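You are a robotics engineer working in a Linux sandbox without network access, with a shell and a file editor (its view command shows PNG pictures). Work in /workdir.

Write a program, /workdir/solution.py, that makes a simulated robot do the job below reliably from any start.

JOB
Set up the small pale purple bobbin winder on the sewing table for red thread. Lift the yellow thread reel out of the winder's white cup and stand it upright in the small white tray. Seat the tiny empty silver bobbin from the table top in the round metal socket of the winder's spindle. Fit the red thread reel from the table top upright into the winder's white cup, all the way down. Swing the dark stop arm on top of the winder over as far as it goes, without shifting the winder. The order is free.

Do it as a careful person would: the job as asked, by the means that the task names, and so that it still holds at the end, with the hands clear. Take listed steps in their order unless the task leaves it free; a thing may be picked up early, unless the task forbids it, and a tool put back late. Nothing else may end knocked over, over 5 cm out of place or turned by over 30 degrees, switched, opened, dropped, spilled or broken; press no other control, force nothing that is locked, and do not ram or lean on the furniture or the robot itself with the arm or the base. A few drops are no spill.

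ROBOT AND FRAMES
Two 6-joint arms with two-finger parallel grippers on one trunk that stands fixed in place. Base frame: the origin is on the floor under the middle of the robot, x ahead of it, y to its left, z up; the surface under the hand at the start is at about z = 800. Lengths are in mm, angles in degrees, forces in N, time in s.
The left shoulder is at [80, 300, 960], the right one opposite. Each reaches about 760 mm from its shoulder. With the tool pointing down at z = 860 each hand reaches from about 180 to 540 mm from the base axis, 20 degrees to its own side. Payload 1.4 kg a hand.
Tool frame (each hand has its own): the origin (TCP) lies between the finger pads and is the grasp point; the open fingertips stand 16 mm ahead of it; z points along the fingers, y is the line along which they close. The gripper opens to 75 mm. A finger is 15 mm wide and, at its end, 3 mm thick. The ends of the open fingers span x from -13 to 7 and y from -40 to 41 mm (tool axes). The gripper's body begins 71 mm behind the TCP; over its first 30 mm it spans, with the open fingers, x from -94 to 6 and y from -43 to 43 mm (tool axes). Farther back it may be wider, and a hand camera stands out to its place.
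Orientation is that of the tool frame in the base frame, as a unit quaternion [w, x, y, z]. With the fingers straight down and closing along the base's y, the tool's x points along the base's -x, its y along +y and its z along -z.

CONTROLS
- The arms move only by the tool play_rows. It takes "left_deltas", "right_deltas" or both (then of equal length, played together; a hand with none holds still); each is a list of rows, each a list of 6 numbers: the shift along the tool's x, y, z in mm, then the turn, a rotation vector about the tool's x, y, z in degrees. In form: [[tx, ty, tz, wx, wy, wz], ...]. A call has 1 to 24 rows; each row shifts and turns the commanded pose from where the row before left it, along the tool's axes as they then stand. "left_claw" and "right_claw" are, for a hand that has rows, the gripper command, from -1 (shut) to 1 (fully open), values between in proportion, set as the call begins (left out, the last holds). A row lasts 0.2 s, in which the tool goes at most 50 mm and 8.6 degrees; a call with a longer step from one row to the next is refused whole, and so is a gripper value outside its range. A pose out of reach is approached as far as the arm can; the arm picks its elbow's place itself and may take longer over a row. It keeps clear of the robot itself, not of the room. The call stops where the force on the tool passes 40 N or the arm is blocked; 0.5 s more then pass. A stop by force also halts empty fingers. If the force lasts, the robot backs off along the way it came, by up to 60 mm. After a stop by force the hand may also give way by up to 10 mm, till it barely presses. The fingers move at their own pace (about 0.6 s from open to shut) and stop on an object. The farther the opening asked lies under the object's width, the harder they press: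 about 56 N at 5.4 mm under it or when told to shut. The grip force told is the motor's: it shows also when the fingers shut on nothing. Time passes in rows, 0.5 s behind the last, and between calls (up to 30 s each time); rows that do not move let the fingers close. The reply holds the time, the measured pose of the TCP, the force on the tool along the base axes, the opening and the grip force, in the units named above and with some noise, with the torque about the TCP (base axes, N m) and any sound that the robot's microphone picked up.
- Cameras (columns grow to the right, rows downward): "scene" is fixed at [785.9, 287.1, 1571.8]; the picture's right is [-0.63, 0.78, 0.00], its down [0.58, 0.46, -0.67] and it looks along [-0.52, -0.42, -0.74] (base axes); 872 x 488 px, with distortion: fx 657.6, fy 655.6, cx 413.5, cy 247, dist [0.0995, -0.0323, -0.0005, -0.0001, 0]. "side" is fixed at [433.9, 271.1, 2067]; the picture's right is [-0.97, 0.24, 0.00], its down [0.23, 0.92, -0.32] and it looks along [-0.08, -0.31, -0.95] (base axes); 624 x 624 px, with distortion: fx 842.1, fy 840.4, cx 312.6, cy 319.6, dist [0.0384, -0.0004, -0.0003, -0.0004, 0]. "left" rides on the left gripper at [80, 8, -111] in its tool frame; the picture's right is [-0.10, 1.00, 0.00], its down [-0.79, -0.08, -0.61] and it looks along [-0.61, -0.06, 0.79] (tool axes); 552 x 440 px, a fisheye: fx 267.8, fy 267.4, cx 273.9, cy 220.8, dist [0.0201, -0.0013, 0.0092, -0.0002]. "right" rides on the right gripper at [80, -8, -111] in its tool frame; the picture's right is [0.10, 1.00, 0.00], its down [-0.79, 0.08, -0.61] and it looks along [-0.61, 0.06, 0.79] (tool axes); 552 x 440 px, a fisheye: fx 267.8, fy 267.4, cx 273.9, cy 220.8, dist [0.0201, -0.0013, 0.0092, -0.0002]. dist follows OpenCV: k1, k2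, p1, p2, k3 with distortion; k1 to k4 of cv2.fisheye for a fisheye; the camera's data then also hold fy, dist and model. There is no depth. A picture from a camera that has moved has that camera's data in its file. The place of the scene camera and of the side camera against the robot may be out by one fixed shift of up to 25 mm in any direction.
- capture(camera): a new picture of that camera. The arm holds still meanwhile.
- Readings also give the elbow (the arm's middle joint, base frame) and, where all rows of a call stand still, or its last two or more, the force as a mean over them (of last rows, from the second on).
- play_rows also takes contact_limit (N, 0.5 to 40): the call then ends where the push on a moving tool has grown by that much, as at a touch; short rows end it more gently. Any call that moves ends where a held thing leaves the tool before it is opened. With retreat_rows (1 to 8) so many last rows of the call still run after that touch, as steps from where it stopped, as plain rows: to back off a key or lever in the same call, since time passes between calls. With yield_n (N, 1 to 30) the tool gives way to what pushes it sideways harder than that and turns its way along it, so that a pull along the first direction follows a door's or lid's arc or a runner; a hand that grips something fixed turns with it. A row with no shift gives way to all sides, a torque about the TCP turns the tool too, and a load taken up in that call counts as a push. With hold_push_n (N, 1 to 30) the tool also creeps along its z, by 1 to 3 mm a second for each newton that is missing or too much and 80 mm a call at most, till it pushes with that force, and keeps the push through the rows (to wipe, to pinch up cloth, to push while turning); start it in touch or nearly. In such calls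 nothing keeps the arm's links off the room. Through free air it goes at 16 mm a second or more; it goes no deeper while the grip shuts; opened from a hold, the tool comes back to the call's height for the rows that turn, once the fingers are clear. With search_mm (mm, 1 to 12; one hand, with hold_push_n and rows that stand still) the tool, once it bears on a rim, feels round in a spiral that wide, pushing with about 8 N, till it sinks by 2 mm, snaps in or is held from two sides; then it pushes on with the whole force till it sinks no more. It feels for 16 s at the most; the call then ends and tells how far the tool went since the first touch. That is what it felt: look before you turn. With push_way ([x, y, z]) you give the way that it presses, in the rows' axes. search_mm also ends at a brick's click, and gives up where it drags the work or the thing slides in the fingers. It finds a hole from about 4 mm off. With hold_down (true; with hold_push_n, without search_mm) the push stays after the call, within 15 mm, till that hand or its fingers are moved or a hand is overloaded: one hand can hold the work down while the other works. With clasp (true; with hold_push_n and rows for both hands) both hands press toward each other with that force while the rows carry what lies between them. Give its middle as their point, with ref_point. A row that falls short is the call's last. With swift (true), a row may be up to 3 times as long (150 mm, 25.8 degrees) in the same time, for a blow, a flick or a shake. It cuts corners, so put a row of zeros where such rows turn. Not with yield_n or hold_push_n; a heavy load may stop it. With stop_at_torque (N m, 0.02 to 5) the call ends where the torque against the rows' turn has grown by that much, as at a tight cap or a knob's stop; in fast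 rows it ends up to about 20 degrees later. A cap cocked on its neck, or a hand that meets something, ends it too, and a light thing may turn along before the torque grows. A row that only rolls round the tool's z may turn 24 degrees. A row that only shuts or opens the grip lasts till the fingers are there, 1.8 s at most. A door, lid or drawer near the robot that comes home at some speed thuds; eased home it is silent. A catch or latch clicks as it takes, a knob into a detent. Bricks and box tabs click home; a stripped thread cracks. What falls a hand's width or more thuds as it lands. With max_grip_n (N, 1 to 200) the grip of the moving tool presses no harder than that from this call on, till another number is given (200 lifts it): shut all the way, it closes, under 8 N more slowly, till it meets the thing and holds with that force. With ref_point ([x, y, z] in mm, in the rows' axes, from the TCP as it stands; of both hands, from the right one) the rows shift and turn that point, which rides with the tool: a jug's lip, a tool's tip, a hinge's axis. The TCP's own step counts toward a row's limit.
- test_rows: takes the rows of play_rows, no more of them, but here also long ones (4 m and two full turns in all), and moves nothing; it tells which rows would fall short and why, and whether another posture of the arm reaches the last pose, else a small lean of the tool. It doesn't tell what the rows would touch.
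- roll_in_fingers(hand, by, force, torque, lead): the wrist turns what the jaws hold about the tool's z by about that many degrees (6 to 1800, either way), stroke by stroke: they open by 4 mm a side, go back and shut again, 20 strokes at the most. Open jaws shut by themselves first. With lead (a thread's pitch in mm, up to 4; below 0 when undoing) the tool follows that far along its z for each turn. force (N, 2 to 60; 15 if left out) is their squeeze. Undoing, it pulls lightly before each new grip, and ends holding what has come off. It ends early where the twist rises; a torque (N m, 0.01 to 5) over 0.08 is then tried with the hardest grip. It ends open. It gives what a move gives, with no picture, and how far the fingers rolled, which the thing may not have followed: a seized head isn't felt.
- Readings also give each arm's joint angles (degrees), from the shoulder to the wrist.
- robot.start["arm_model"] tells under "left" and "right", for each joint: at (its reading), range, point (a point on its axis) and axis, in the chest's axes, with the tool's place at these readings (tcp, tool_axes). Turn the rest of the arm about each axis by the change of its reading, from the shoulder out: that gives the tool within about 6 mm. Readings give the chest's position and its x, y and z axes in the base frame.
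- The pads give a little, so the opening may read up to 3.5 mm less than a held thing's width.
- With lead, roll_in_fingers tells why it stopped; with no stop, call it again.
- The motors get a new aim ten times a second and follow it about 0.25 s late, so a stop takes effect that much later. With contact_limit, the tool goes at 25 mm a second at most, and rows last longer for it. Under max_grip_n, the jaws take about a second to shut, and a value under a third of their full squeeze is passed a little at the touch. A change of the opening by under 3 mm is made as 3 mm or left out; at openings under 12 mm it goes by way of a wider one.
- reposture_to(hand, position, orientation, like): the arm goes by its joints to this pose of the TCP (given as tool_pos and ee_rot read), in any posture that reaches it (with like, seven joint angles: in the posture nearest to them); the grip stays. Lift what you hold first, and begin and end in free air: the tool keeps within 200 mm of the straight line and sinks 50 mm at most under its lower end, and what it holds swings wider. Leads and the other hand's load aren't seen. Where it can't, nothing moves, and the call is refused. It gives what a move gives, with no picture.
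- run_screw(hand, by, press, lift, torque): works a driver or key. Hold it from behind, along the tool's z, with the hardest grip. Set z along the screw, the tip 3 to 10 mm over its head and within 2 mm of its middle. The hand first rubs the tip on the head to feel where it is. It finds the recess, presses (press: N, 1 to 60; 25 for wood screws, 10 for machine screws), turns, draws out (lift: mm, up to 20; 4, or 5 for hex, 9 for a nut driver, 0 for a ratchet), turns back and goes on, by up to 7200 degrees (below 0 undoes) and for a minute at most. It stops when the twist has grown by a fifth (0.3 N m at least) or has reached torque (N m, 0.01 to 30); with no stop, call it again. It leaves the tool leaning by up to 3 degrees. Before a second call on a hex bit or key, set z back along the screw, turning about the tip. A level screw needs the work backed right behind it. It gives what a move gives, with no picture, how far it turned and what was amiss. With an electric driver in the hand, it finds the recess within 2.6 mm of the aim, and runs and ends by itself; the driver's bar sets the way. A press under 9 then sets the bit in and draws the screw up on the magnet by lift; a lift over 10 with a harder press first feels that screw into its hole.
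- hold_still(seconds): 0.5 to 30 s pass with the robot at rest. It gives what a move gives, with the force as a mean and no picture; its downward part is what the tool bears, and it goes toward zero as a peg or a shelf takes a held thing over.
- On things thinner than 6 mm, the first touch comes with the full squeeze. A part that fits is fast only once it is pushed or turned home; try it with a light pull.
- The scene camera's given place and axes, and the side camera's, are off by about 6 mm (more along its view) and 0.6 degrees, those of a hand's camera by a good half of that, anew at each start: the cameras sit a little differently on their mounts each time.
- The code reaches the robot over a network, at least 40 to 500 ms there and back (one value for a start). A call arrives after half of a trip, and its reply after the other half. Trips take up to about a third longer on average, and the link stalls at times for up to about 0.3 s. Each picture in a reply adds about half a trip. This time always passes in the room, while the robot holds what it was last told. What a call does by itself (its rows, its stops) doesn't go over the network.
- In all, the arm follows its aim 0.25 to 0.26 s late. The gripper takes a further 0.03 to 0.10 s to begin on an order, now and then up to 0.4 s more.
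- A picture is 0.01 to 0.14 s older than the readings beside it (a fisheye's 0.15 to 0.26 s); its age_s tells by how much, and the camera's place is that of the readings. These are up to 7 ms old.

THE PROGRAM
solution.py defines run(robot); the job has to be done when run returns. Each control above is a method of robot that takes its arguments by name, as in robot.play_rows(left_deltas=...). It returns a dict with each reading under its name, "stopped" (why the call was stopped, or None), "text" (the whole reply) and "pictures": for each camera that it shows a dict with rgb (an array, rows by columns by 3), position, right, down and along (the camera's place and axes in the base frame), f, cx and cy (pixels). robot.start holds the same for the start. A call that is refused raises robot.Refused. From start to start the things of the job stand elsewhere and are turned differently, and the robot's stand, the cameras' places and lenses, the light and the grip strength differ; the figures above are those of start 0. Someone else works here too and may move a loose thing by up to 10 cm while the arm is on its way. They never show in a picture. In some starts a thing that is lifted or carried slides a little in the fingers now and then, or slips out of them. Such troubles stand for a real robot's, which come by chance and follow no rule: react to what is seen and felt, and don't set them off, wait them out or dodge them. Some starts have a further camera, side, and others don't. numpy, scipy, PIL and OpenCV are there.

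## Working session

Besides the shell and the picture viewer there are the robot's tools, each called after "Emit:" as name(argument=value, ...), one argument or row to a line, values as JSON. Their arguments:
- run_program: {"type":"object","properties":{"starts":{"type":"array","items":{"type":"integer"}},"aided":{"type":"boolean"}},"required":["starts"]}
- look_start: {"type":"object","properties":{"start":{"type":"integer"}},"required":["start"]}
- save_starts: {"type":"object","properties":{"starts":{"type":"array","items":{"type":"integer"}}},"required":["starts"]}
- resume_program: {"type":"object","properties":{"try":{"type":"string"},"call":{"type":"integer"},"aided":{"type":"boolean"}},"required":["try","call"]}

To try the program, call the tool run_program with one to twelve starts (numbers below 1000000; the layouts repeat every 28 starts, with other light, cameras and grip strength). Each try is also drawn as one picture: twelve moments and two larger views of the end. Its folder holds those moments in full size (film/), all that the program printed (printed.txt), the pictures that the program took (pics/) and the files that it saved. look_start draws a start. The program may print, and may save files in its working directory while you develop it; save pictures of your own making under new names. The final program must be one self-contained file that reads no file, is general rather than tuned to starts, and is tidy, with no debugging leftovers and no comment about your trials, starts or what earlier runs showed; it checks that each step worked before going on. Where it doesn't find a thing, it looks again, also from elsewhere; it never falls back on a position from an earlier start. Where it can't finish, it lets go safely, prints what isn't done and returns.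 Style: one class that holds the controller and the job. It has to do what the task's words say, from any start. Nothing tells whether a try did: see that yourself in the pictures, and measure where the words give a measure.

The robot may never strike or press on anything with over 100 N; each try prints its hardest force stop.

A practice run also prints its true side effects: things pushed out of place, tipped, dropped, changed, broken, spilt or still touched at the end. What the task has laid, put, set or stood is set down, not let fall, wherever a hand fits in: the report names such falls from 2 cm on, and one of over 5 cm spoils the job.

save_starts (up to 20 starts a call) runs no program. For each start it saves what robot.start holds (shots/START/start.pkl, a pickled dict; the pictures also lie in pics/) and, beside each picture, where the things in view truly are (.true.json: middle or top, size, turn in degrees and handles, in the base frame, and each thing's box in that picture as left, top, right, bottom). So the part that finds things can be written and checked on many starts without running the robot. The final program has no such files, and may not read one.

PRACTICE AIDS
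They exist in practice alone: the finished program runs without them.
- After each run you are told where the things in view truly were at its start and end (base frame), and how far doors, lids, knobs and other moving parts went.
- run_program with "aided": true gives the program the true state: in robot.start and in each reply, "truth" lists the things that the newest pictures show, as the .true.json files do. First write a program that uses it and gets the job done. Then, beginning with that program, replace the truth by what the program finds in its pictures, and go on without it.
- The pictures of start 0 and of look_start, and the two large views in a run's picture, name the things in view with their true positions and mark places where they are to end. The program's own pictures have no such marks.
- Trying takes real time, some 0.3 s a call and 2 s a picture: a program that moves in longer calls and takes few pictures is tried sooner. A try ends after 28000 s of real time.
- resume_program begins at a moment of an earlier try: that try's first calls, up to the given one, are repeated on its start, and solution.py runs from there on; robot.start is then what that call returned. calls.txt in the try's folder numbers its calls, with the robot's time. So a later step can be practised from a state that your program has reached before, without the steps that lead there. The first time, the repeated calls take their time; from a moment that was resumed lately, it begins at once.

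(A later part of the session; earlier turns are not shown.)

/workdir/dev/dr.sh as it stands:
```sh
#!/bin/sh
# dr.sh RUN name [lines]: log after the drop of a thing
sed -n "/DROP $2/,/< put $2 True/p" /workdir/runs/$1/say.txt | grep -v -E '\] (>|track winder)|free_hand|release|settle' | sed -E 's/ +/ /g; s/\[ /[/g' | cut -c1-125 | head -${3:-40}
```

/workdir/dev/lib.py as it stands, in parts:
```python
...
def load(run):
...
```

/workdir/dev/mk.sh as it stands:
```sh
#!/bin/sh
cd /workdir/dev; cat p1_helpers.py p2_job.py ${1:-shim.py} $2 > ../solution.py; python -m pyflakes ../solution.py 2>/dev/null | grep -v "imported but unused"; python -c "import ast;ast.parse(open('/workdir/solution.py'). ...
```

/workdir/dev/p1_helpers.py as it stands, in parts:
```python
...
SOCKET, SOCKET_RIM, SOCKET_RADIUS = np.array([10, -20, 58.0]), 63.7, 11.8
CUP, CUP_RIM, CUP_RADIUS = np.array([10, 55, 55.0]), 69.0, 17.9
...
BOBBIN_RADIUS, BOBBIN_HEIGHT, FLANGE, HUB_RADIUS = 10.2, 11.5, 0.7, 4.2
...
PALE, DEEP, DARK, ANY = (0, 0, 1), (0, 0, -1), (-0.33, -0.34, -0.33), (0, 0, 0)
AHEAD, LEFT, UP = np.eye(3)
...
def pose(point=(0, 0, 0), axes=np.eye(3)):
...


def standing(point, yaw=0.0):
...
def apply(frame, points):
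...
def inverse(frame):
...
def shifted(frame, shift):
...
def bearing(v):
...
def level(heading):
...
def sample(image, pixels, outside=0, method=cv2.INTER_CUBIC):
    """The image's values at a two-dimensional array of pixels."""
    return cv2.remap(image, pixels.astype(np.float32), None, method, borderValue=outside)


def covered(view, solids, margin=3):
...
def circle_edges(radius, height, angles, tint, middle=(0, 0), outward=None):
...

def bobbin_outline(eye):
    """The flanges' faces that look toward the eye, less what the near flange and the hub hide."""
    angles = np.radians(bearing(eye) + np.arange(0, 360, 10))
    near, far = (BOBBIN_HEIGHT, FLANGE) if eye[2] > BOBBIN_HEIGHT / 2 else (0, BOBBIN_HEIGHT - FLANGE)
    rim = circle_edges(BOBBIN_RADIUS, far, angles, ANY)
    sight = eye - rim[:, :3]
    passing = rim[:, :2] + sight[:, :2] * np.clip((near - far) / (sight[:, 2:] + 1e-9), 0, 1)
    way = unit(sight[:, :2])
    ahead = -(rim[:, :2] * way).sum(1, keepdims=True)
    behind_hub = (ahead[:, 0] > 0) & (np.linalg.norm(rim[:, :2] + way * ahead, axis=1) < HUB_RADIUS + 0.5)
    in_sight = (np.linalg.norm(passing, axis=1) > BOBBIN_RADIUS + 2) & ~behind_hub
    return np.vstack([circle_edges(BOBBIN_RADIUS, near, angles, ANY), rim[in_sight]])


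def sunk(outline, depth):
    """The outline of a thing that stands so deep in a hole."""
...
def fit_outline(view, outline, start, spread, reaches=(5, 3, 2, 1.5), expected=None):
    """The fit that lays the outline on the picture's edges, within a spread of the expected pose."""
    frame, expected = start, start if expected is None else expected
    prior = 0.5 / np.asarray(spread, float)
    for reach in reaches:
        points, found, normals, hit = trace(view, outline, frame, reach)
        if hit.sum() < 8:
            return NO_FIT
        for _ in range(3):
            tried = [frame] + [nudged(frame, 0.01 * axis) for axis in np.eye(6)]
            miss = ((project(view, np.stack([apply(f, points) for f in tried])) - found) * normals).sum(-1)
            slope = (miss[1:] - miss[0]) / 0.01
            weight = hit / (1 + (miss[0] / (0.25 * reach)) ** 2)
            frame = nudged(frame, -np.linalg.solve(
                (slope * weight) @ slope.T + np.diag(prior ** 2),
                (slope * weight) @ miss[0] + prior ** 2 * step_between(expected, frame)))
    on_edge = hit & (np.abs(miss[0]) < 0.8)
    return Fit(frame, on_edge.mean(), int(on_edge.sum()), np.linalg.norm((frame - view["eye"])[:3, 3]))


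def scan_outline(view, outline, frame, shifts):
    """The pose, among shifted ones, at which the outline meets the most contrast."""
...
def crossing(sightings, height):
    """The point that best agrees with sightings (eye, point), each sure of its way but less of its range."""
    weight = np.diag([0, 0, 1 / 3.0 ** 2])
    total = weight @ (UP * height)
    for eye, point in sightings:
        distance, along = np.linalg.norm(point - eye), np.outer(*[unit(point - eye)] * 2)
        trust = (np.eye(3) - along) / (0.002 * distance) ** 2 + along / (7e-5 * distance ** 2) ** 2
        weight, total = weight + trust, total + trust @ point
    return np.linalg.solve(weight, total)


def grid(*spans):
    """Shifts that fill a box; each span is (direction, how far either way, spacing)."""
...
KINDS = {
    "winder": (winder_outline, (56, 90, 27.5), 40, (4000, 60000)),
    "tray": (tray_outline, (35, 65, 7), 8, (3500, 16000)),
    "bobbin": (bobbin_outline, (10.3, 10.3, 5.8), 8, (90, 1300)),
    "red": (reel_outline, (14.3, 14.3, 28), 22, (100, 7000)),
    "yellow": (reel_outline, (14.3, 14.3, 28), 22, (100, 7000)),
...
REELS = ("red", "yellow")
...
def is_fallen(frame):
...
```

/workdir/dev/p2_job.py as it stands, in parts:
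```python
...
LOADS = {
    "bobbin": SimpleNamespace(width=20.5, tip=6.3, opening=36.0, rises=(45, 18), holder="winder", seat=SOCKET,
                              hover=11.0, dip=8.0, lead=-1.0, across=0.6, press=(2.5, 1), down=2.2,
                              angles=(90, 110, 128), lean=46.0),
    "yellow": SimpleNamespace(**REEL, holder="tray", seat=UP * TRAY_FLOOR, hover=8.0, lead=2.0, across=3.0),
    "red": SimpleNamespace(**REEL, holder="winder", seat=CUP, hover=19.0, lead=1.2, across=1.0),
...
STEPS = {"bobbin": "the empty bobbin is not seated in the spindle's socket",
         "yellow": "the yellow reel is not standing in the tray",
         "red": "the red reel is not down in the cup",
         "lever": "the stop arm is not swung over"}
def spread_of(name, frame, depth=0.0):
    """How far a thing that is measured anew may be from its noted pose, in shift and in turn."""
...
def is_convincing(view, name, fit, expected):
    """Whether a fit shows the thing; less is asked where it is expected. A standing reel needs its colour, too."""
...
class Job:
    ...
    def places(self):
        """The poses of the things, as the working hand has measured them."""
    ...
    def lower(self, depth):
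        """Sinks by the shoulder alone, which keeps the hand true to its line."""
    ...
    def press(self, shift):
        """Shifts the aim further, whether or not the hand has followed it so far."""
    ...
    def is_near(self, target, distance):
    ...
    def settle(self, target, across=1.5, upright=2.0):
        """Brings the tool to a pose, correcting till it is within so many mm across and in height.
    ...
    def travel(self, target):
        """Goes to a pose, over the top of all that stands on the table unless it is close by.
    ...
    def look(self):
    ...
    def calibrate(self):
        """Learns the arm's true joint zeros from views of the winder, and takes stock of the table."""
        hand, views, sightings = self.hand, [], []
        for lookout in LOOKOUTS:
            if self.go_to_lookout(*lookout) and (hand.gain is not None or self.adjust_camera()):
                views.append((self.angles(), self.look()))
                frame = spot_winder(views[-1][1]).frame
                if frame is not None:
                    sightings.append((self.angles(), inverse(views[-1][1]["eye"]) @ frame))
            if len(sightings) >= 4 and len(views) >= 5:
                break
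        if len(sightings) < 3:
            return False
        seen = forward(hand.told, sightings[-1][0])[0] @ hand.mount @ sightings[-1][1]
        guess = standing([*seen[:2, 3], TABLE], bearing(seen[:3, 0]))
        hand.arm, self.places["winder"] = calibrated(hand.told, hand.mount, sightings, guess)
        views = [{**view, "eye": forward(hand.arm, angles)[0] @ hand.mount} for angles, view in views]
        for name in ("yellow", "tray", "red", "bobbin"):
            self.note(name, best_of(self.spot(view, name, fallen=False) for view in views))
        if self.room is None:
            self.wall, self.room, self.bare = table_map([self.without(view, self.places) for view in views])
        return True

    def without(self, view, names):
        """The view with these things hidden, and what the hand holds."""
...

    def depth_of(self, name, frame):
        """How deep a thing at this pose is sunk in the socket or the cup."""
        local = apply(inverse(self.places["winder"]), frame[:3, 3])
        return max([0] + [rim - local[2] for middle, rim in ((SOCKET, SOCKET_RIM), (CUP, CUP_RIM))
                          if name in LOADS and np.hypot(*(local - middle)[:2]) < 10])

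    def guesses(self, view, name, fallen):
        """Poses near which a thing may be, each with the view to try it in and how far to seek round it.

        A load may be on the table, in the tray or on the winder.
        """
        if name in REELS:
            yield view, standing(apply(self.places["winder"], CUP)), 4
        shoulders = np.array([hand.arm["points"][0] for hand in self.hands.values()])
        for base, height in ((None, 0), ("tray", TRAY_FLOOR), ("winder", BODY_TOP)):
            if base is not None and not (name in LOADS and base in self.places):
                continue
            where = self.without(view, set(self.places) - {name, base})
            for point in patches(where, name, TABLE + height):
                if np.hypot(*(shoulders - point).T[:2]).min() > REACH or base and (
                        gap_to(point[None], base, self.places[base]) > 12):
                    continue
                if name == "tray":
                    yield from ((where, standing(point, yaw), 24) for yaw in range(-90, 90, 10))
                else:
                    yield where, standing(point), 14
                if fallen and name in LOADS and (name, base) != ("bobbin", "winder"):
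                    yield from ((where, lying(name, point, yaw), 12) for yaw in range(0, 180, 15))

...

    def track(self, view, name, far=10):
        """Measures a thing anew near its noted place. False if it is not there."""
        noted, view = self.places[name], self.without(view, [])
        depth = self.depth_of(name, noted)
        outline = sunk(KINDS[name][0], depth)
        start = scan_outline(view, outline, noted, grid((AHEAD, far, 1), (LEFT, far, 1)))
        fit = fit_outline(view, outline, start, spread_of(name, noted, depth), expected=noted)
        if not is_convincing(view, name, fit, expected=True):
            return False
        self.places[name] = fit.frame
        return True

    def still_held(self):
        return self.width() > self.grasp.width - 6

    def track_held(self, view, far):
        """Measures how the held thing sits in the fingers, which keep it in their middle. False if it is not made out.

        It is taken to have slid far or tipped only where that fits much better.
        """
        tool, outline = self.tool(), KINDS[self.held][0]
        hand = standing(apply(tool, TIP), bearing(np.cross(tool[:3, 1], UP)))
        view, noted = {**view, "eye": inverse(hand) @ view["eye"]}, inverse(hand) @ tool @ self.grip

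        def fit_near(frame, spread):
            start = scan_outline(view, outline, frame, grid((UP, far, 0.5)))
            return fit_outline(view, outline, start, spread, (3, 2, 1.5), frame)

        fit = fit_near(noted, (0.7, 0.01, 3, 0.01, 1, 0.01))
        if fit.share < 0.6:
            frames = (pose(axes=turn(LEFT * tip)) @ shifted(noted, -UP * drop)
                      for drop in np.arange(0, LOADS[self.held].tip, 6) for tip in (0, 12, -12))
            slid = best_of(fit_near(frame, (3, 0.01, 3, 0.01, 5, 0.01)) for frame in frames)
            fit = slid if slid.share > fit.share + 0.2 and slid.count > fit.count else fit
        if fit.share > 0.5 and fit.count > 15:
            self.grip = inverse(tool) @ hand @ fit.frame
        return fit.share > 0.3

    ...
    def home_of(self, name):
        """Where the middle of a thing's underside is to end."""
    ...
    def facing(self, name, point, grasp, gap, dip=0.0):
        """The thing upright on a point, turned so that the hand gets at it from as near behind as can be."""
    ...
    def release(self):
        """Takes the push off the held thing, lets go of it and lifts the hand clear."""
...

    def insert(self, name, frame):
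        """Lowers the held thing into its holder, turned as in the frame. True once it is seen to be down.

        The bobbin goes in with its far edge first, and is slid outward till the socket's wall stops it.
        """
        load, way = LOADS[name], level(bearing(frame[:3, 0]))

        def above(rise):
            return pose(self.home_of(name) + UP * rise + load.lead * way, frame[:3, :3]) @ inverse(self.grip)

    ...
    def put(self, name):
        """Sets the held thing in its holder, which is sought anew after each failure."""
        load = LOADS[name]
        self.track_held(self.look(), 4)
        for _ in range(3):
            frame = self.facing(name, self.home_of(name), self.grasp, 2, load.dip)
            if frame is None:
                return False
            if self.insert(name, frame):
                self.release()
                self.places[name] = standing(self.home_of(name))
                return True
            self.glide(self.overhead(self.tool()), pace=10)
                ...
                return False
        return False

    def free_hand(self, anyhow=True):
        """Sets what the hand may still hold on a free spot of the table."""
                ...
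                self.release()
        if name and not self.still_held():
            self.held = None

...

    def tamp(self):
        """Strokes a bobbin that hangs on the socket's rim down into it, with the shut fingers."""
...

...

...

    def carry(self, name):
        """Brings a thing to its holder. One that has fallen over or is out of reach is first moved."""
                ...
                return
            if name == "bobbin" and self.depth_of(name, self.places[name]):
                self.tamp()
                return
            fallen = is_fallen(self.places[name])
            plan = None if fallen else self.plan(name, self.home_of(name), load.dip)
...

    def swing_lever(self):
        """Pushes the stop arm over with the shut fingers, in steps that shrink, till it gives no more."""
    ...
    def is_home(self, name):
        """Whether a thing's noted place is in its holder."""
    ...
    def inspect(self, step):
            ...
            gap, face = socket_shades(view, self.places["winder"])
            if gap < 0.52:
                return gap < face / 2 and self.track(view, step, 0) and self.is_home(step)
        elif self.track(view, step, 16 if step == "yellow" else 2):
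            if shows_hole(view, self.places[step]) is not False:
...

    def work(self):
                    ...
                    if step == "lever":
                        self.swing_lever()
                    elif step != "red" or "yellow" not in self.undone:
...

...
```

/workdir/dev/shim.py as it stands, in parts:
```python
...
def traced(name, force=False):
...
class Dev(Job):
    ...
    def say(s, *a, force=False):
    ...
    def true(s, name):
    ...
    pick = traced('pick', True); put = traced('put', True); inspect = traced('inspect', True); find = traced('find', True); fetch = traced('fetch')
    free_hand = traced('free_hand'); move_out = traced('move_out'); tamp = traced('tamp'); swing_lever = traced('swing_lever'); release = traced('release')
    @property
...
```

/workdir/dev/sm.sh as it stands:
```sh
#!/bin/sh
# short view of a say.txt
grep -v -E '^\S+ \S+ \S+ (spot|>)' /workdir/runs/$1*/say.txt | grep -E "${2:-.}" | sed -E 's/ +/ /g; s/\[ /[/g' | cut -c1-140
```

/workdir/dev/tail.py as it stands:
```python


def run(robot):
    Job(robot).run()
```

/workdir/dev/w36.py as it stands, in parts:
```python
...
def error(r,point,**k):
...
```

```bash
cd /workdir/dev; python - <<'E'
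s=open('p1_helpers.py').read()
s=s.replace('''    """The image's values at a two-dimensional array of pixels."""
''','''    """The image's values at a two-dimensional array of pixels."""
    if not pixels.size:
        return np.zeros(pixels.shape[:2] + image.shape[2:])
''')
open('p1_helpers.py','w').write(s)
E
nproc; timeout 570 python w38.py
```

```text
2
214
spot standing 56 [0.   0.69 0.87] [0.   0.52 0.75] [0.   0.48 0.81]
spot high 8 [0.7  0.75 0.85] [0.   0.   0.54] [0.   0.   0.54]
spot lying 115 [0.58 0.61 0.69] [0.   0.   0.58] [0. 0. 0.]
track lying 35 [0.52 0.62 0.73] [0.31 0.45 0.57] [0.37 0.45 0.55]
```

```bash
cd /workdir/dev; python - <<'E'
s=open('p1_helpers.py').read()
s=s.replace('''def bobbin_outline(eye):
''','''def bobbin_outline(eye, far_tint=ANY):
''')
s=s.replace('''    rim = circle_edges(BOBBIN_RADIUS, far, angles, ANY)
''','''    rim = circle_edges(BOBBIN_RADIUS, far, angles, far_tint)
''')
s=s.replace('(0.002 * distance)','(0.003 * distance)')
open('p1_helpers.py','w').write(s)
s=open('p2_job.py').read()
old=s[s.index('    def track(self, view, name, far=10):'):s.index('    def still_held')]
new='''    def track(self, view, name, far=10):
        """Measures a thing anew near its noted place. False if it is not there.

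        A standing bobbin is then fitted by its lower flange's pale face, as the shadow round it makes it look near.
        """
        noted, view = self.places[name], self.without(view, [])
        depth = self.depth_of(name, noted)
        outline, spread = sunk(KINDS[name][0], depth), spread_of(name, noted, depth)
        start = scan_outline(view, outline, noted, grid((AHEAD, far, 1), (LEFT, far, 1)))
        fit = fit_outline(view, outline, start, spread, expected=noted)
        if not is_convincing(view, name, fit, expected=True):
            return False
        if name == "bobbin" and not (depth or is_fallen(noted)):
            finer = fit_outline(view, lambda eye: bobbin_outline(eye, PALE), fit.frame, spread, expected=noted)
            fit = finer if finer.share > 0.5 else fit
        self.places[name] = fit.frame
        return True

'''
s=s.replace(old,new)
s=s.replace('fit = fit_near(noted, (0.7, 0.01, 3, 0.01, 1, 0.01))','fit = fit_near(noted, (0.4, 0.01, 3, 0.01, 1, 0.01))')
s=s.replace('''    def insert(self, name, frame):
''','''    def insert(self, name, frame, lead):
''')
s=s.replace('''UP * rise + load.lead * way, frame''','''UP * rise + lead * way, frame''')
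s=s.replace('''        """Sets the held thing in its holder, which is sought anew after each failure."""
''','''        """Sets the held thing in its holder. After a failure that is sought anew, and the bobbin starts farther in."""
''')
s=s.replace('''        for _ in range(3):
            frame = self.facing(name, self.home_of(name), self.grasp, 2, load.dip)
''','''        for failures in range(3):
            frame = self.facing(name, self.home_of(name), self.grasp, 2, load.dip)
''')
s=s.replace('''            if self.insert(name, frame):
''','''            if self.insert(name, frame, load.lead - failures * load.press[0] / 2):
''')
open('p2_job.py','w').write(s)
E
cat > w39.py <<'E'
from w36 import *
def s2(r):
    S=[]
    for k,v in enumerate(r['views']):
        noted=v['noted']; far=8 if k else 24; sp=(20,20,20,.1,.1,.01)
        f=fit_outline(v['V'],bobbin_outline,scan_outline(v['V'],bobbin_outline,noted,grid((AHEAD,far,1),(LEFT,far,1))),sp,expected=noted)
        g=fit_outline(v['V'],lambda e:bobbin_outline(e,PALE),f.frame,sp,expected=noted); f=g if g.share>.5 else f
        S.append((v['V']['eye'][:3,3],f.frame[:3,3]))
    return S
S=[s2(r) for r in R]; z=np.array([[p[2]-800 for e,p in s] for s in S]); print((z-z[:,3:]).std(0),np.abs(z-z[:,3:]).max(0))
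E=np.array([error(r,crossing(s,r['views'][0]['noted'][2,3]),sx=.4) for r,s in zip(R,S) if r['errs']]); print('mean',E.mean(0).round(2),'sd',E.std(0).round(2),'range',E[:,0].min().round(1),E[:,0].max().round(1))
E
python w39.py; ./mk.sh tail.py; python chk.py ../solution.py
```

```text
[0.82 0.6  0.53 0.  ] [3.52 1.84 3.62 0.  ]
mean [0.43 0.46] sd [0.91 0.59] range -1.1 2.4
unused top {'run'}
unused local adjust_camera {'eye'}
unused methods {'__init__'}
unknown self attrs set()
long []
```

```bash
cd /workdir/dev; python - <<'E'
s=open('p2_job.py').read()
old=s[s.index('        if frame is not None:\n            self.travel(shifted(frame @ inverse(self.grip), UP * 30))'):s.index('        if name and not self.still_held():')]
new='''        if frame is not None:
            target = frame @ inverse(self.grip)
            if self.travel(shifted(target, UP * 30)):
                self.settle(shifted(target, UP * 8), 3, 2)
            if self.still_held() and self.is_near(target, 20):
                self.lower(15)
                self.release()
'''
s=s.replace(old,new)
old=s[s.index('                for _ in range(3):\n                    if step == "lever":'):s.index('                        self.swing_lever()')]
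new='''                for _ in range(3):
                    self.free_hand()
                    if self.held:
                        return
                    if step == "lever":
'''
s=s.replace(old,new)
open('p2_job.py','w').write(s)
E
cat > f_tamp.py <<'E'


_insert = Dev.insert; DONE = []
def insert(s, name, frame, lead):
    if DONE: return _insert(s, name, frame, lead)
    DONE.append(1)
    k = int(abs(s.robot.start['left_tool_pos'][0]) * 10) % 4
    way = level(bearing(frame[:3, 0])); off = [3.5 * way, -5 * way, 3 * np.cross(UP, way), -2.5 * np.cross(UP, way) + way][k]
    above = lambda rise: pose(s.home_of(name) + UP * rise + off, frame[:3, :3]) @ inverse(s.grip)
    s.travel(above(33)); v = s.look(); s.track_held(v, 8); s.track(v, 'winder', 12)
    for _ in range(2): s.settle(above(11), 0.6, 1.5); s.track(s.look(), 'winder', 12)
    s.lower(8); s.track(s.look(), 'winder', 12); s.say('OFF', k, s.true(name), force=True)
    return True
Dev.insert = insert
_inspect = Dev.inspect
def inspect(s, step):
    r = _inspect(s, step); s.say('TRUE', [(t['centre'], t['tilt']) for t in s.truth or [] if t['name'] == 'empty bobbin' and 'centre' in t], r, force=True); return r
Dev.inspect = inspect
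Dev.tamp = traced('tamp', True)
for k in ('yellow', 'red', 'lever'): del STEPS[k]
E
./mk.sh shim.py f_tamp.py; echo ok
```

```text
ok
```

Emit:
run_program(
  starts=[0,2,5,6,8,9],
  aided=true,
)

```text
start 0: the program ran to its end; ended at 90 s after 74 calls; force stops 0; side effects: none; picture: runs/026_start0/film.png
truly, at the start (base frame, mm): thread reel middle [590.0, -35.0, 883.0], turned 90.0 degrees; bobbin tray top [420.0, -110.0, 803.0], turned 90.0 degrees; empty bobbin middle [409.0, 121.0, 806.0], turned 16.0 degrees; winder spindle top [590.0, -110.0, 858.0], turned -90.0 degrees; thread reel middle [495.0, -304.0, 828.0], turned -20.0 degrees; winder reel cup top [590.0, -35.0, 855.0], turned -90.0 degrees; bobbin winder stop arm middle [580.0, -153.0, 867.0], turned to 0.0 degrees (shut 0.0, open 25.0); sewing machine power switch middle [535.0, 190.0, 832.0], turned to -0.0 degrees (shut 0.0, open 24.0); wound bobbin middle [575.0, 350.0, 866.0], turned 90.0 degrees; bobbin winder power switch middle [520.0, -145.0, 829.0], turned to -0.0 degrees (shut 0.0, open 24.0); bobbin tray middle [420.0, -110.0, 807.0], turned 90.0 degrees; sewing machine stitch dial middle [590.0, 210.0, 940.0], turned to -60.0 degrees (shut -60.0, open 60.0); sewing machine middle [642.0, 378.0, 953.0], turned -90.0 degrees; sewing machine speed dial middle [590.0, 205.0, 1040.0], turned to -60.0 degrees (shut -60.0, open 60.0); bobbin winder spindle middle [590.0, -110.0, 858.0], turned to -0.0 degrees (shut 0.0, open 360.0); bobbin winder middle [580.0, -90.0, 834.0], turned -90.0 degrees
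truly, at the end (base frame, mm): thread reel middle [590.0, -35.0, 883.0], turned 90.0 degrees; bobbin tray top [420.0, -110.0, 803.0], turned 90.0 degrees; empty bobbin middle [589.0, -110.0, 864.0], turned -17.0 degrees; winder spindle top [590.0, -110.0, 858.0], turned -90.0 degrees; thread reel middle [495.0, -304.0, 828.0], turned -20.0 degrees; winder reel cup top [590.0, -35.0, 855.0], turned -90.0 degrees; bobbin winder stop arm middle [580.0, -153.0, 867.0], turned to 0.0 degrees (shut 0.0, open 25.0); bobbin tray middle [420.0, -110.0, 807.0], turned 90.0 degrees; bobbin winder power switch middle [520.0, -145.0, 829.0], turned to -0.0 degrees (shut 0.0, open 24.0); sewing machine start key middle [598.0, 480.0, 975.0], slid to -0.0 (shut 0.0, open 3.0); wound bobbin middle [575.0, 350.0, 866.0], turned 90.0 degrees; bobbin winder spindle middle [590.0, -110.0, 858.0], turned to 0.0 degrees (shut 0.0, open 360.0); bobbin winder middle [580.0, -90.0, 834.0], turned -90.0 degrees; sewing machine needle bar middle [638.0, 480.0, 917.0], slid to -0.0 (shut 0.0, open 18.0); sewing machine middle [642.0, 378.0, 953.0], turned -90.0 degrees; sewing machine power switch middle [535.0, 190.0, 832.0], turned to -0.0 degrees (shut 0.0, open 24.0)
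truly, parts that move: bobbin winder stop arm turns from 0 (shut) to 25 (open) degrees: 0 at the start, 0 to 0 on the way, 0 at the end; sewing machine power switch turns from 0 (shut) to 24 (open) degrees: -0 at the start, -0 to -0 on the way, -0 at the end; bobbin winder power switch turns from 0 (shut) to 24 (open) degrees: -0 at the start, -0 to -0 on the way, -0 at the end; sewing machine stitch dial turns from -60 (shut) to 60 (open) degrees: -60 at the start, -60 to -60 on the way, -60 at the end; sewing machine speed dial turns from -60 (shut) to 60 (open) degrees: -60 at the start, -60 to -60 on the way, -60 at the end; bobbin winder spindle turns from 0 (shut) to 360 (open) degrees: -0 at the start, -0 to -0 on the way, 0 at the end; sewing machine start key slides from 0 (shut) to 3 (open) mm: -0 at the start, -0 to -0 on the way, -0 at the end; sewing machine needle bar slides from 0 (shut) to 18 (open) mm: -0 at the start, -0 to -0 on the way, -0 at the end
[22 v6 t32] < pick bobbin False
[64 v17 t76] OFF 0 me [3.8 0.5 6.2] true [3. 0. 6.] tilt 8
[70 v18 t84] TRUE [([589.0, -110.0, 864.0], 0)] True
[73 v19 t86] TRUE [([589.0, -110.0, 864.0], 0)] True

start 2: the program ran to its end; ended at 109 s after 81 calls; force stops 0; side effects: none; picture: runs/026_start2/film.png
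truly, at the start (base frame, mm): thread reel middle [590.0, -35.0, 883.0], turned 90.0 degrees; bobbin tray top [420.0, -110.0, 803.0], turned 90.0 degrees; empty bobbin middle [341.0, -16.0, 806.0], turned -133.0 degrees; winder spindle top [590.0, -110.0, 858.0], turned -90.0 degrees; thread reel middle [397.0, -291.0, 828.0], turned -133.0 degrees; winder reel cup top [590.0, -35.0, 855.0], turned -90.0 degrees; bobbin winder stop arm middle [580.0, -153.0, 867.0], turned to 0.0 degrees (shut 0.0, open 25.0); sewing machine power switch middle [535.0, 190.0, 832.0], turned to -0.0 degrees (shut 0.0, open 24.0); wound bobbin middle [575.0, 350.0, 866.0], turned 90.0 degrees; bobbin winder power switch middle [520.0, -145.0, 829.0], turned to -0.0 degrees (shut 0.0, open 24.0); bobbin tray middle [420.0, -110.0, 807.0], turned 90.0 degrees; sewing machine stitch dial middle [590.0, 210.0, 940.0], turned to -60.0 degrees (shut -60.0, open 60.0); sewing machine middle [642.0, 378.0, 953.0], turned -90.0 degrees; sewing machine speed dial middle [590.0, 205.0, 1040.0], turned to -60.0 degrees (shut -60.0, open 60.0); bobbin winder spindle middle [590.0, -110.0, 858.0], turned to -0.0 degrees (shut 0.0, open 360.0); bobbin winder middle [580.0, -90.0, 834.0], turned -90.0 degrees
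truly, at the end (base frame, mm): thread reel middle [590.0, -35.0, 883.0], turned 90.0 degrees; bobbin tray top [420.0, -110.0, 803.0], turned 90.0 degrees; empty bobbin middle [590.0, -110.0, 864.0], turned -161.0 degrees; winder spindle top [590.0, -110.0, 858.0], turned -116.0 degrees; thread reel middle [397.0, -291.0, 828.0], turned -133.0 degrees; winder reel cup top [590.0, -35.0, 855.0], turned -90.0 degrees; bobbin winder stop arm middle [580.0, -153.0, 867.0], turned to 0.0 degrees (shut 0.0, open 25.0); bobbin tray middle [420.0, -110.0, 807.0], turned 90.0 degrees; bobbin winder power switch middle [520.0, -145.0, 829.0], turned to -0.0 degrees (shut 0.0, open 24.0); sewing machine start key middle [598.0, 480.0, 975.0], slid to -0.0 (shut 0.0, open 3.0); wound bobbin middle [575.0, 350.0, 866.0], turned 90.0 degrees; bobbin winder spindle middle [590.0, -110.0, 858.0], turned to -25.7 degrees (shut 0.0, open 360.0); sewing machine needle bar middle [638.0, 480.0, 917.0], slid to -0.0 (shut 0.0, open 18.0); bobbin winder middle [580.0, -90.0, 834.0], turned -90.0 degrees; sewing machine middle [642.0, 378.0, 953.0], turned -90.0 degrees; sewing machine power switch middle [535.0, 190.0, 832.0], turned to -0.0 degrees (shut 0.0, open 24.0)
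truly, parts that move: bobbin winder stop arm turns from 0 (shut) to 25 (open) degrees: 0 at the start, 0 to 0 on the way, 0 at the end; sewing machine power switch turns from 0 (shut) to 24 (open) degrees: -0 at the start, -0 to -0 on the way, -0 at the end; bobbin winder power switch turns from 0 (shut) to 24 (open) degrees: -0 at the start, -0 to -0 on the way, -0 at the end; sewing machine stitch dial turns from -60 (shut) to 60 (open) degrees: -60 at the start, -60 to -60 on the way, -60 at the end; sewing machine speed dial turns from -60 (shut) to 60 (open) degrees: -60 at the start, -60 to -60 on the way, -60 at the end; bobbin winder spindle turns from 0 (shut) to 360 (open) degrees: -0 at the start, -29 to -0 on the way, -25.7 at the end; sewing machine start key slides from 0 (shut) to 3 (open) mm: -0 at the start, -0 to -0 on the way, -0 at the end; sewing machine needle bar slides from 0 (shut) to 18 (open) mm: -0 at the start, -0 to -0 on the way, -0 at the end
[72 v17 t95] OFF 2 me [0.8 0.2 0.9] true [0. 0. 1.] tilt 12
[77 v18 t101] TRUE [([590.0, -110.0, 864.0], 0)] True
[80 v19 t104] TRUE [([590.0, -110.0, 864.0], 0)] True

start 5: the program ran to its end; ended at 82 s after 56 calls; force stops 0; side effects: none; picture: runs/026_start5/film.png
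truly, at the start (base frame, mm): thread reel middle [540.0, -35.0, 883.0], turned 90.0 degrees; bobbin tray top [370.0, -110.0, 803.0], turned 90.0 degrees; empty bobbin middle [440.0, -57.0, 806.0], turned -75.0 degrees; winder spindle top [540.0, -110.0, 858.0], turned -90.0 degrees; thread reel middle [392.0, -244.0, 828.0], turned -64.0 degrees; winder reel cup top [540.0, -35.0, 855.0], turned -90.0 degrees; bobbin winder stop arm middle [530.0, -153.0, 867.0], turned to 0.0 degrees (shut 0.0, open 25.0); wound bobbin middle [525.0, 350.0, 866.0], turned 90.0 degrees; sewing machine power switch middle [485.0, 190.0, 832.0], turned to -0.0 degrees (shut 0.0, open 24.0); sewing machine stitch dial middle [540.0, 210.0, 940.0], turned to -60.0 degrees (shut -60.0, open 60.0); bobbin winder power switch middle [470.0, -145.0, 829.0], turned to -0.0 degrees (shut 0.0, open 24.0); bobbin tray middle [370.0, -110.0, 807.0], turned 90.0 degrees; sewing machine middle [592.0, 378.0, 953.0], turned -90.0 degrees; sewing machine speed dial middle [540.0, 205.0, 1040.0], turned to -60.0 degrees (shut -60.0, open 60.0); bobbin winder spindle middle [540.0, -110.0, 858.0], turned to -0.0 degrees (shut 0.0, open 360.0); sewing machine start key middle [548.0, 480.0, 975.0], slid to -0.0 (shut 0.0, open 3.0)
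truly, at the end (base frame, mm): thread reel middle [540.0, -35.0, 883.0], turned 90.0 degrees; bobbin tray top [370.0, -110.0, 803.0], turned 90.0 degrees; empty bobbin middle [539.0, -110.0, 864.0], turned -86.0 degrees; winder spindle top [540.0, -110.0, 858.0], turned -90.0 degrees; thread reel middle [392.0, -244.0, 828.0], turned -64.0 degrees; winder reel cup top [540.0, -35.0, 855.0], turned -90.0 degrees; bobbin winder stop arm middle [530.0, -153.0, 867.0], turned to 0.0 degrees (shut 0.0, open 25.0); bobbin winder power switch middle [470.0, -145.0, 829.0], turned to -0.0 degrees (shut 0.0, open 24.0); bobbin tray middle [370.0, -110.0, 807.0], turned 90.0 degrees; sewing machine start key middle [548.0, 480.0, 975.0], slid to -0.0 (shut 0.0, open 3.0); wound bobbin middle [525.0, 350.0, 866.0], turned 90.0 degrees; bobbin winder spindle middle [540.0, -110.0, 858.0], turned to -0.0 degrees (shut 0.0, open 360.0); sewing machine needle bar middle [588.0, 480.0, 917.0], slid to -0.0 (shut 0.0, open 18.0); sewing machine middle [592.0, 378.0, 953.0], turned -90.0 degrees; bobbin winder middle [530.0, -90.0, 834.0], turned -90.0 degrees; sewing machine presser foot middle [606.0, 520.0, 914.0], slid to 11.9 (shut 0.0, open 12.0)
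truly, parts that move: bobbin winder stop arm turns from 0 (shut) to 25 (open) degrees: 0 at the start, 0 to 0 on the way, 0 at the end; sewing machine power switch turns from 0 (shut) to 24 (open) degrees: -0 at the start, -0 to -0 on the way, -0 at the end; sewing machine stitch dial turns from -60 (shut) to 60 (open) degrees: -60 at the start, -60 to -60 on the way, -60 at the end; bobbin winder power switch turns from 0 (shut) to 24 (open) degrees: -0 at the start, -0 to -0 on the way, -0 at the end; sewing machine speed dial turns from -60 (shut) to 60 (open) degrees: -60 at the start, -60 to -60 on the way, -60 at the end; bobbin winder spindle turns from 0 (shut) to 360 (open) degrees: -0 at the start, -0 to -0 on the way, -0 at the end; sewing machine start key slides from 0 (shut) to 3 (open) mm: -0 at the start, -0 to -0 on the way, -0 at the end; sewing machine needle bar slides from 0 (shut) to 18 (open) mm: -0 at the start, -0 to -0 on the way, -0 at the end
[46 v14 t66] OFF 0 me [1.8 0.6 3.1] true [1. 1. 3.] tilt 9
[52 v15 t74] TRUE [([539.0, -110.0, 864.0], 0)] True
[55 v16 t78] TRUE [([539.0, -110.0, 864.0], 0)] True

start 6: the program ran to its end; ended at 731 s after 554 calls; force stops 0; side effects: none; picture: runs/026_start6/film.png
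truly, at the start (base frame, mm): thread reel middle [590.0, -35.0, 883.0], turned 90.0 degrees; bobbin tray top [420.0, -110.0, 803.0], turned 90.0 degrees; empty bobbin middle [430.0, 131.0, 806.0], turned 5.0 degrees; winder spindle top [590.0, -110.0, 858.0], turned -90.0 degrees; thread reel middle [460.0, -359.0, 828.0], turned 111.0 degrees; winder reel cup top [590.0, -35.0, 855.0], turned -90.0 degrees; bobbin winder stop arm middle [580.0, -153.0, 867.0], turned to 0.0 degrees (shut 0.0, open 25.0); sewing machine power switch middle [535.0, 190.0, 832.0], turned to -0.0 degrees (shut 0.0, open 24.0); wound bobbin middle [575.0, 350.0, 866.0], turned 90.0 degrees; bobbin winder power switch middle [520.0, -145.0, 829.0], turned to -0.0 degrees (shut 0.0, open 24.0); bobbin tray middle [420.0, -110.0, 807.0], turned 90.0 degrees; sewing machine stitch dial middle [590.0, 210.0, 940.0], turned to -60.0 degrees (shut -60.0, open 60.0); sewing machine middle [642.0, 378.0, 953.0], turned -90.0 degrees; sewing machine speed dial middle [590.0, 205.0, 1040.0], turned to -60.0 degrees (shut -60.0, open 60.0); bobbin winder spindle middle [590.0, -110.0, 858.0], turned to -0.0 degrees (shut 0.0, open 360.0); sewing machine start key middle [598.0, 480.0, 975.0], slid to -0.0 (shut 0.0, open 3.0)
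truly, at the end (base frame, mm): thread reel middle [590.0, -35.0, 883.0], turned 90.0 degrees; bobbin tray top [420.0, -110.0, 803.0], turned 90.0 degrees; empty bobbin middle [618.0, -105.0, 865.0], turned -65.0 degrees; winder spindle top [590.0, -110.0, 858.0], turned -34.0 degrees; thread reel middle [460.0, -359.0, 828.0], turned 111.0 degrees; winder reel cup top [590.0, -35.0, 855.0], turned -90.0 degrees; bobbin winder stop arm middle [580.0, -153.0, 867.0], turned to 0.0 degrees (shut 0.0, open 25.0); bobbin tray middle [420.0, -110.0, 807.0], turned 90.0 degrees; bobbin winder power switch middle [520.0, -145.0, 829.0], turned to -0.0 degrees (shut 0.0, open 24.0); sewing machine start key middle [598.0, 480.0, 975.0], slid to -0.0 (shut 0.0, open 3.0); wound bobbin middle [575.0, 350.0, 866.0], turned 90.0 degrees; bobbin winder spindle middle [590.0, -110.0, 858.0], turned to 56.4 degrees (shut 0.0, open 360.0); bobbin winder middle [580.0, -90.0, 834.0], turned -90.0 degrees; sewing machine needle bar middle [638.0, 480.0, 917.0], slid to -0.0 (shut 0.0, open 18.0); sewing machine power switch middle [535.0, 190.0, 832.0], turned to -0.0 degrees (shut 0.0, open 24.0); sewing machine stitch dial middle [590.0, 210.0, 940.0], turned to -60.0 degrees (shut -60.0, open 60.0)
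truly, parts that move: bobbin winder stop arm turns from 0 (shut) to 25 (open) degrees: 0 at the start, 0 to 0 on the way, 0 at the end; sewing machine power switch turns from 0 (shut) to 24 (open) degrees: -0 at the start, -0 to -0 on the way, -0 at the end; bobbin winder power switch turns from 0 (shut) to 24 (open) degrees: -0 at the start, -0 to -0 on the way, -0 at the end; sewing machine stitch dial turns from -60 (shut) to 60 (open) degrees: -60 at the start, -60 to -60 on the way, -60 at the end; sewing machine speed dial turns from -60 (shut) to 60 (open) degrees: -60 at the start, -60 to -60 on the way, -60 at the end; bobbin winder spindle turns from 0 (shut) to 360 (open) degrees: -0 at the start, -0 to 56.4 on the way, 56.4 at the end; sewing machine start key slides from 0 (shut) to 3 (open) mm: -0 at the start, -0 to -0 on the way, -0 at the end; sewing machine needle bar slides from 0 (shut) to 18 (open) mm: -0 at the start, -0 to -0 on the way, -0 at the end
[69 v14 t83] OFF 3 me [ 3.5 -2.2  6.7] true [ 4. -2.  6.] tilt 7
[74 v15 t89] < inspect bobbin False
[74 v15 t89] TRUE [([596.0, -111.0, 870.0], 0)] False
[87 v17 t105] < inspect bobbin False
[87 v17 t105] TRUE [([618.0, -105.0, 865.0], 90)] False
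[115 v26 t140] < pick bobbin False
[140 v34 t173] < pick bobbin False
[178 v47 t225] < find bobbin False
[181 v48 t230] < inspect bobbin False
[181 v48 t230] TRUE [([618.0, -105.0, 865.0], 90)] False
[196 v53 t249] < pick bobbin False
[215 v59 t274] < pick bobbin False
[233 v65 t298] < pick bobbin False
[270 v77 t347] < pick bobbin False
[288 v83 t371] < pick bobbin False
[306 v89 t394] < pick bobbin False
[309 v90 t398] < inspect bobbin False
[309 v90 t398] TRUE [([618.0, -105.0, 865.0], 90)] False
[324 v95 t416] < pick bobbin False
[366 v109 t474] < pick bobbin False
[386 v115 t499] < pick bobbin False
[427 v129 t557] < find bobbin False
[430 v130 t560] < inspect bobbin False
[430 v130 t560] TRUE [([618.0, -105.0, 865.0], 90)] False
[473 v144 t618] < pick bobbin False
[491 v150 t642] < pick bobbin False
[509 v156 t666] < pick bobbin False
[550 v170 t724] < find bobbin False
[553 v171 t727] < inspect bobbin False
[553 v171 t727] TRUE [([618.0, -105.0, 865.0], 90)] False
Not done: the empty bobbin is not seated in the spindle's socket

start 8: the program ran to its end; ended at 76 s after 65 calls; force stops 0; side effects: none; picture: runs/026_start8/film.png
truly, at the start (base frame, mm): thread reel middle [590.0, -85.0, 883.0], turned 90.0 degrees; bobbin tray top [420.0, -160.0, 803.0], turned 90.0 degrees; empty bobbin middle [434.0, 74.0, 806.0], turned -15.0 degrees; winder spindle top [590.0, -160.0, 858.0], turned -90.0 degrees; thread reel middle [609.0, -293.0, 828.0], turned -131.0 degrees; winder reel cup top [590.0, -85.0, 855.0], turned -90.0 degrees; bobbin winder stop arm middle [580.0, -203.0, 867.0], turned to 0.0 degrees (shut 0.0, open 25.0); bobbin tray middle [420.0, -160.0, 807.0], turned 90.0 degrees; bobbin winder power switch middle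 [520.0, -195.0, 829.0], turned to -0.0 degrees (shut 0.0, open 24.0); wound bobbin middle [575.0, 300.0, 866.0], turned 90.0 degrees; sewing machine power switch middle [535.0, 140.0, 832.0], turned to -0.0 degrees (shut 0.0, open 24.0); bobbin winder spindle middle [590.0, -160.0, 858.0], turned to -0.0 degrees (shut 0.0, open 360.0); sewing machine stitch dial middle [590.0, 160.0, 940.0], turned to -60.0 degrees (shut -60.0, open 60.0); sewing machine middle [642.0, 328.0, 953.0], turned -90.0 degrees; bobbin winder middle [580.0, -140.0, 834.0], turned -90.0 degrees; sewing machine start key middle [598.0, 430.0, 975.0], slid to -0.0 (shut 0.0, open 3.0)
truly, at the end (base frame, mm): thread reel middle [590.0, -85.0, 883.0], turned 90.0 degrees; bobbin tray top [420.0, -160.0, 803.0], turned 90.0 degrees; empty bobbin middle [590.0, -159.0, 864.0], turned -51.0 degrees; winder spindle top [590.0, -160.0, 858.0], turned -88.0 degrees; thread reel middle [609.0, -293.0, 828.0], turned -131.0 degrees; winder reel cup top [590.0, -85.0, 855.0], turned -90.0 degrees; bobbin winder stop arm middle [580.0, -203.0, 867.0], turned to 0.0 degrees (shut 0.0, open 25.0); bobbin tray middle [420.0, -160.0, 807.0], turned 90.0 degrees; bobbin winder power switch middle [520.0, -195.0, 829.0], turned to -0.0 degrees (shut 0.0, open 24.0); sewing machine start key middle [598.0, 430.0, 975.0], slid to -0.0 (shut 0.0, open 3.0); bobbin winder spindle middle [590.0, -160.0, 858.0], turned to 1.8 degrees (shut 0.0, open 360.0); bobbin winder middle [580.0, -140.0, 834.0], turned -90.0 degrees; wound bobbin middle [575.0, 300.0, 866.0], turned 90.0 degrees; sewing machine needle bar middle [638.0, 430.0, 917.0], slid to -0.0 (shut 0.0, open 18.0); sewing machine presser foot middle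 [656.0, 470.0, 914.0], slid to 11.9 (shut 0.0, open 12.0); sewing machine middle [642.0, 328.0, 953.0], turned -90.0 degrees
truly, parts that move: bobbin winder stop arm turns from 0 (shut) to 25 (open) degrees: 0 at the start, 0 to 0 on the way, 0 at the end; bobbin winder power switch turns from 0 (shut) to 24 (open) degrees: -0 at the start, -0 to -0 on the way, -0 at the end; sewing machine power switch turns from 0 (shut) to 24 (open) degrees: -0 at the start, -0 to -0 on the way, -0 at the end; bobbin winder spindle turns from 0 (shut) to 360 (open) degrees: -0 at the start, -0 to 1.8 on the way, 1.8 at the end; sewing machine stitch dial turns from -60 (shut) to 60 (open) degrees: -60 at the start, -60 to -60 on the way, -60 at the end; sewing machine start key slides from 0 (shut) to 3 (open) mm: -0 at the start, -0 to -0 on the way, -0 at the end; sewing machine needle bar slides from 0 (shut) to 18 (open) mm: -0 at the start, -0 to -0 on the way, -0 at the end; sewing machine presser foot slides from 0 (shut) to 12 (open) mm: 11.9 at the start, 11.9 to 11.9 on the way, 11.9 at the end
[55 v14 t62] OFF 3 me [ 1.4 -2.6  5.6] true [ 0. -3.  5.] tilt 8
[61 v15 t70] TRUE [([590.0, -159.0, 864.0], 0)] True
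[64 v16 t72] TRUE [([590.0, -159.0, 864.0], 0)] True

start 9: the program ran to its end; ended at 70 s after 60 calls; force stops 0; side effects: none; picture: runs/026_start9/film.png
truly, at the start (base frame, mm): thread reel middle [540.0, -35.0, 883.0], turned 90.0 degrees; bobbin tray top [370.0, -110.0, 803.0], turned 90.0 degrees; empty bobbin middle [331.0, 42.0, 806.0], turned 134.0 degrees; winder spindle top [540.0, -110.0, 858.0], turned -90.0 degrees; thread reel middle [517.0, -262.0, 828.0], turned -141.0 degrees; winder reel cup top [540.0, -35.0, 855.0], turned -90.0 degrees; bobbin winder stop arm middle [530.0, -153.0, 867.0], turned to 0.0 degrees (shut 0.0, open 25.0); wound bobbin middle [525.0, 350.0, 866.0], turned 90.0 degrees; sewing machine power switch middle [485.0, 190.0, 832.0], turned to -0.0 degrees (shut 0.0, open 24.0); sewing machine stitch dial middle [540.0, 210.0, 940.0], turned to -60.0 degrees (shut -60.0, open 60.0); bobbin winder power switch middle [470.0, -145.0, 829.0], turned to -0.0 degrees (shut 0.0, open 24.0); sewing machine middle [592.0, 378.0, 953.0], turned -90.0 degrees; bobbin tray middle [370.0, -110.0, 807.0], turned 90.0 degrees; sewing machine speed dial middle [540.0, 205.0, 1040.0], turned to -60.0 degrees (shut -60.0, open 60.0); bobbin winder spindle middle [540.0, -110.0, 858.0], turned to -0.0 degrees (shut 0.0, open 360.0); sewing machine start key middle [548.0, 480.0, 975.0], slid to -0.0 (shut 0.0, open 3.0)
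truly, at the end (base frame, mm): thread reel middle [540.0, -35.0, 883.0], turned 90.0 degrees; bobbin tray top [370.0, -110.0, 803.0], turned 90.0 degrees; empty bobbin middle [540.0, -109.0, 864.0], turned 98.0 degrees; winder spindle top [540.0, -110.0, 858.0], turned -90.0 degrees; thread reel middle [517.0, -262.0, 828.0], turned -141.0 degrees; winder reel cup top [540.0, -35.0, 855.0], turned -90.0 degrees; bobbin winder stop arm middle [530.0, -153.0, 867.0], turned to 0.0 degrees (shut 0.0, open 25.0); bobbin winder power switch middle [470.0, -145.0, 829.0], turned to -0.0 degrees (shut 0.0, open 24.0); bobbin tray middle [370.0, -110.0, 807.0], turned 90.0 degrees; sewing machine start key middle [548.0, 480.0, 975.0], slid to -0.0 (shut 0.0, open 3.0); wound bobbin middle [525.0, 350.0, 866.0], turned 90.0 degrees; bobbin winder spindle middle [540.0, -110.0, 858.0], turned to -0.4 degrees (shut 0.0, open 360.0); sewing machine needle bar middle [588.0, 480.0, 917.0], slid to -0.0 (shut 0.0, open 18.0); bobbin winder middle [530.0, -90.0, 834.0], turned -90.0 degrees; sewing machine middle [592.0, 378.0, 953.0], turned -90.0 degrees; sewing machine stitch dial middle [540.0, 210.0, 940.0], turned to -60.0 degrees (shut -60.0, open 60.0)
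truly, parts that move: bobbin winder stop arm turns from 0 (shut) to 25 (open) degrees: 0 at the start, 0 to 0 on the way, 0 at the end; sewing machine power switch turns from 0 (shut) to 24 (open) degrees: -0 at the start, -0 to -0 on the way, -0 at the end; sewing machine stitch dial turns from -60 (shut) to 60 (open) degrees: -60 at the start, -60 to -60 on the way, -60 at the end; bobbin winder power switch turns from 0 (shut) to 24 (open) degrees: -0 at the start, -0 to -0 on the way, -0 at the end; sewing machine speed dial turns from -60 (shut) to 60 (open) degrees: -60 at the start, -60 to -60 on the way, -60 at the end; bobbin winder spindle turns from 0 (shut) to 360 (open) degrees: -0 at the start, -0.4 to -0 on the way, -0.4 at the end; sewing machine start key slides from 0 (shut) to 3 (open) mm: -0 at the start, -0 to -0 on the way, -0 at the end; sewing machine needle bar slides from 0 (shut) to 18 (open) mm: -0 at the start, -0 to -0 on the way, -0 at the end
[50 v14 t57] OFF 0 me [2.3 1.8 6.3] true [2. 2. 6.] tilt 12
[56 v15 t64] TRUE [([540.0, -109.0, 864.0], 0)] True
[59 v16 t66] TRUE [([540.0, -109.0, 864.0], 0)] True
```

```bash
cd /workdir/dev; python - <<'E'
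s=open('p2_job.py').read()
def cut(a,b,new=''):
    global s
    i=s.index(a); j=s.index(b,i); s=s[:i]+new+s[j:]
cut('    def tamp(self):','    def carry(self, name):')
cut('''            if name == "bobbin" and self.depth_of(name, self.places[name]):
                self.tamp()''','            fallen = is_fallen(self.places[name])')
cut('    def depth_of(self, name, frame):','    def guesses(','''    def depth_of(self, name, frame):
        """How deep a thing at this pose is sunk in the socket or the cup. Zero if it is out of them or on a rim."""
        local = apply(inverse(self.places["winder"]), frame[:3, 3])
        return max([0] + [rim - local[2] for middle, rim in ((SOCKET, SOCKET_RIM), (CUP, CUP_RIM))
                          if name in LOADS and np.hypot(*(local - middle)[:2]) < 10 and local[2] < rim - 3])

''')
s=s.replace('''        A load may be on the table, in the tray or on the winder.
        """
        if name in REELS:
            yield view, standing(apply(self.places["winder"], CUP)), 4
''','''        A load may be on the table, in the tray or on the winder; a reel in the cup, the bobbin on the socket's rim.
        """
        if name in REELS:
            yield view, standing(apply(self.places["winder"], CUP)), 4
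        elif name == "bobbin" and fallen:
            yield view, standing(apply(self.places["winder"], (*SOCKET[:2], SOCKET_RIM))), 12
''')
s=s.replace('''            if gap < 0.52:
                return gap < face / 2 and self.track(view, step, 0) and self.is_home(step)
''','''            if gap < min(0.52, face / 2) and self.track(view, step, 0) and self.is_home(step):
                return True
''')
open('p2_job.py','w').write(s)
t=open('shim.py').read().replace(" tamp = traced('tamp');",""); open('shim.py','w').write(t)
t=open('f_tamp.py').read().replace("Dev.tamp = traced('tamp', True)\n","").replace("[3.5 * way, -5 * way, 3 * np.cross(UP, way), -2.5 * np.cross(UP, way) + way]","[6 * way, -7 * way, 6 * np.cross(UP, way), -5 * np.cross(UP, way) + 2 * way]").replace("s.lower(8)","s.lower(6)").replace("% 4","% 4 if s.robot.start['left_tool_pos'][0] * 10 % 4 > 0.5 or s.robot.start['left_tool_pos'][1] * 10 % 2 < 1 else 1"); open('f_tamp.py','w').write(t)
E
./mk.sh shim.py f_tamp.py; ./dr.sh 026_start6 x >/dev/null; ./sm.sh 026_start6 'bobbin' | sed -n '14,34p' | cut -c1-120
```

```text
[110 v25 t135] plan bobbin right (20, 38)
[115 v26 t140] track bobbin False [618.4 -98.7 854.8] [0. 0. 0.] (0.44, 26) lean 0 
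[115 v26 t140] < pick bobbin False
[135 v33 t168] < find bobbin True
[135 v33 t168] plan bobbin right (20, 38)
[140 v34 t173] track bobbin False [618.6 -98.2 854.9] [0. 0. 0.] (0.44, 26) lean 0 
[140 v34 t173] < pick bobbin False
[178 v47 t225] < find bobbin False
[181 v48 t230] < inspect bobbin False
[192 v52 t245] < find bobbin True
[192 v52 t245] plan bobbin right (20, 38)
[196 v53 t249] track bobbin False [609.9 -99.6 854.7] [0. 0. 0.] (0.51, 31) lean 0 
[196 v53 t249] < pick bobbin False
[210 v58 t268] < find bobbin True
[210 v58 t268] plan bobbin right (20, 38)
[215 v59 t274] track bobbin False [618.2 -95.7 854.9] [0. 0. 0.] (0.44, 26) lean 0 
[215 v59 t274] < pick bobbin False
[229 v64 t293] < find bobbin True
[229 v64 t293] plan bobbin right (20, 38)
[233 v65 t298] track bobbin False [618. -95.4 854.8] [0. 0. 0.] (0.51, 30) lean 0 
[233 v65 t298] < pick bobbin False
```

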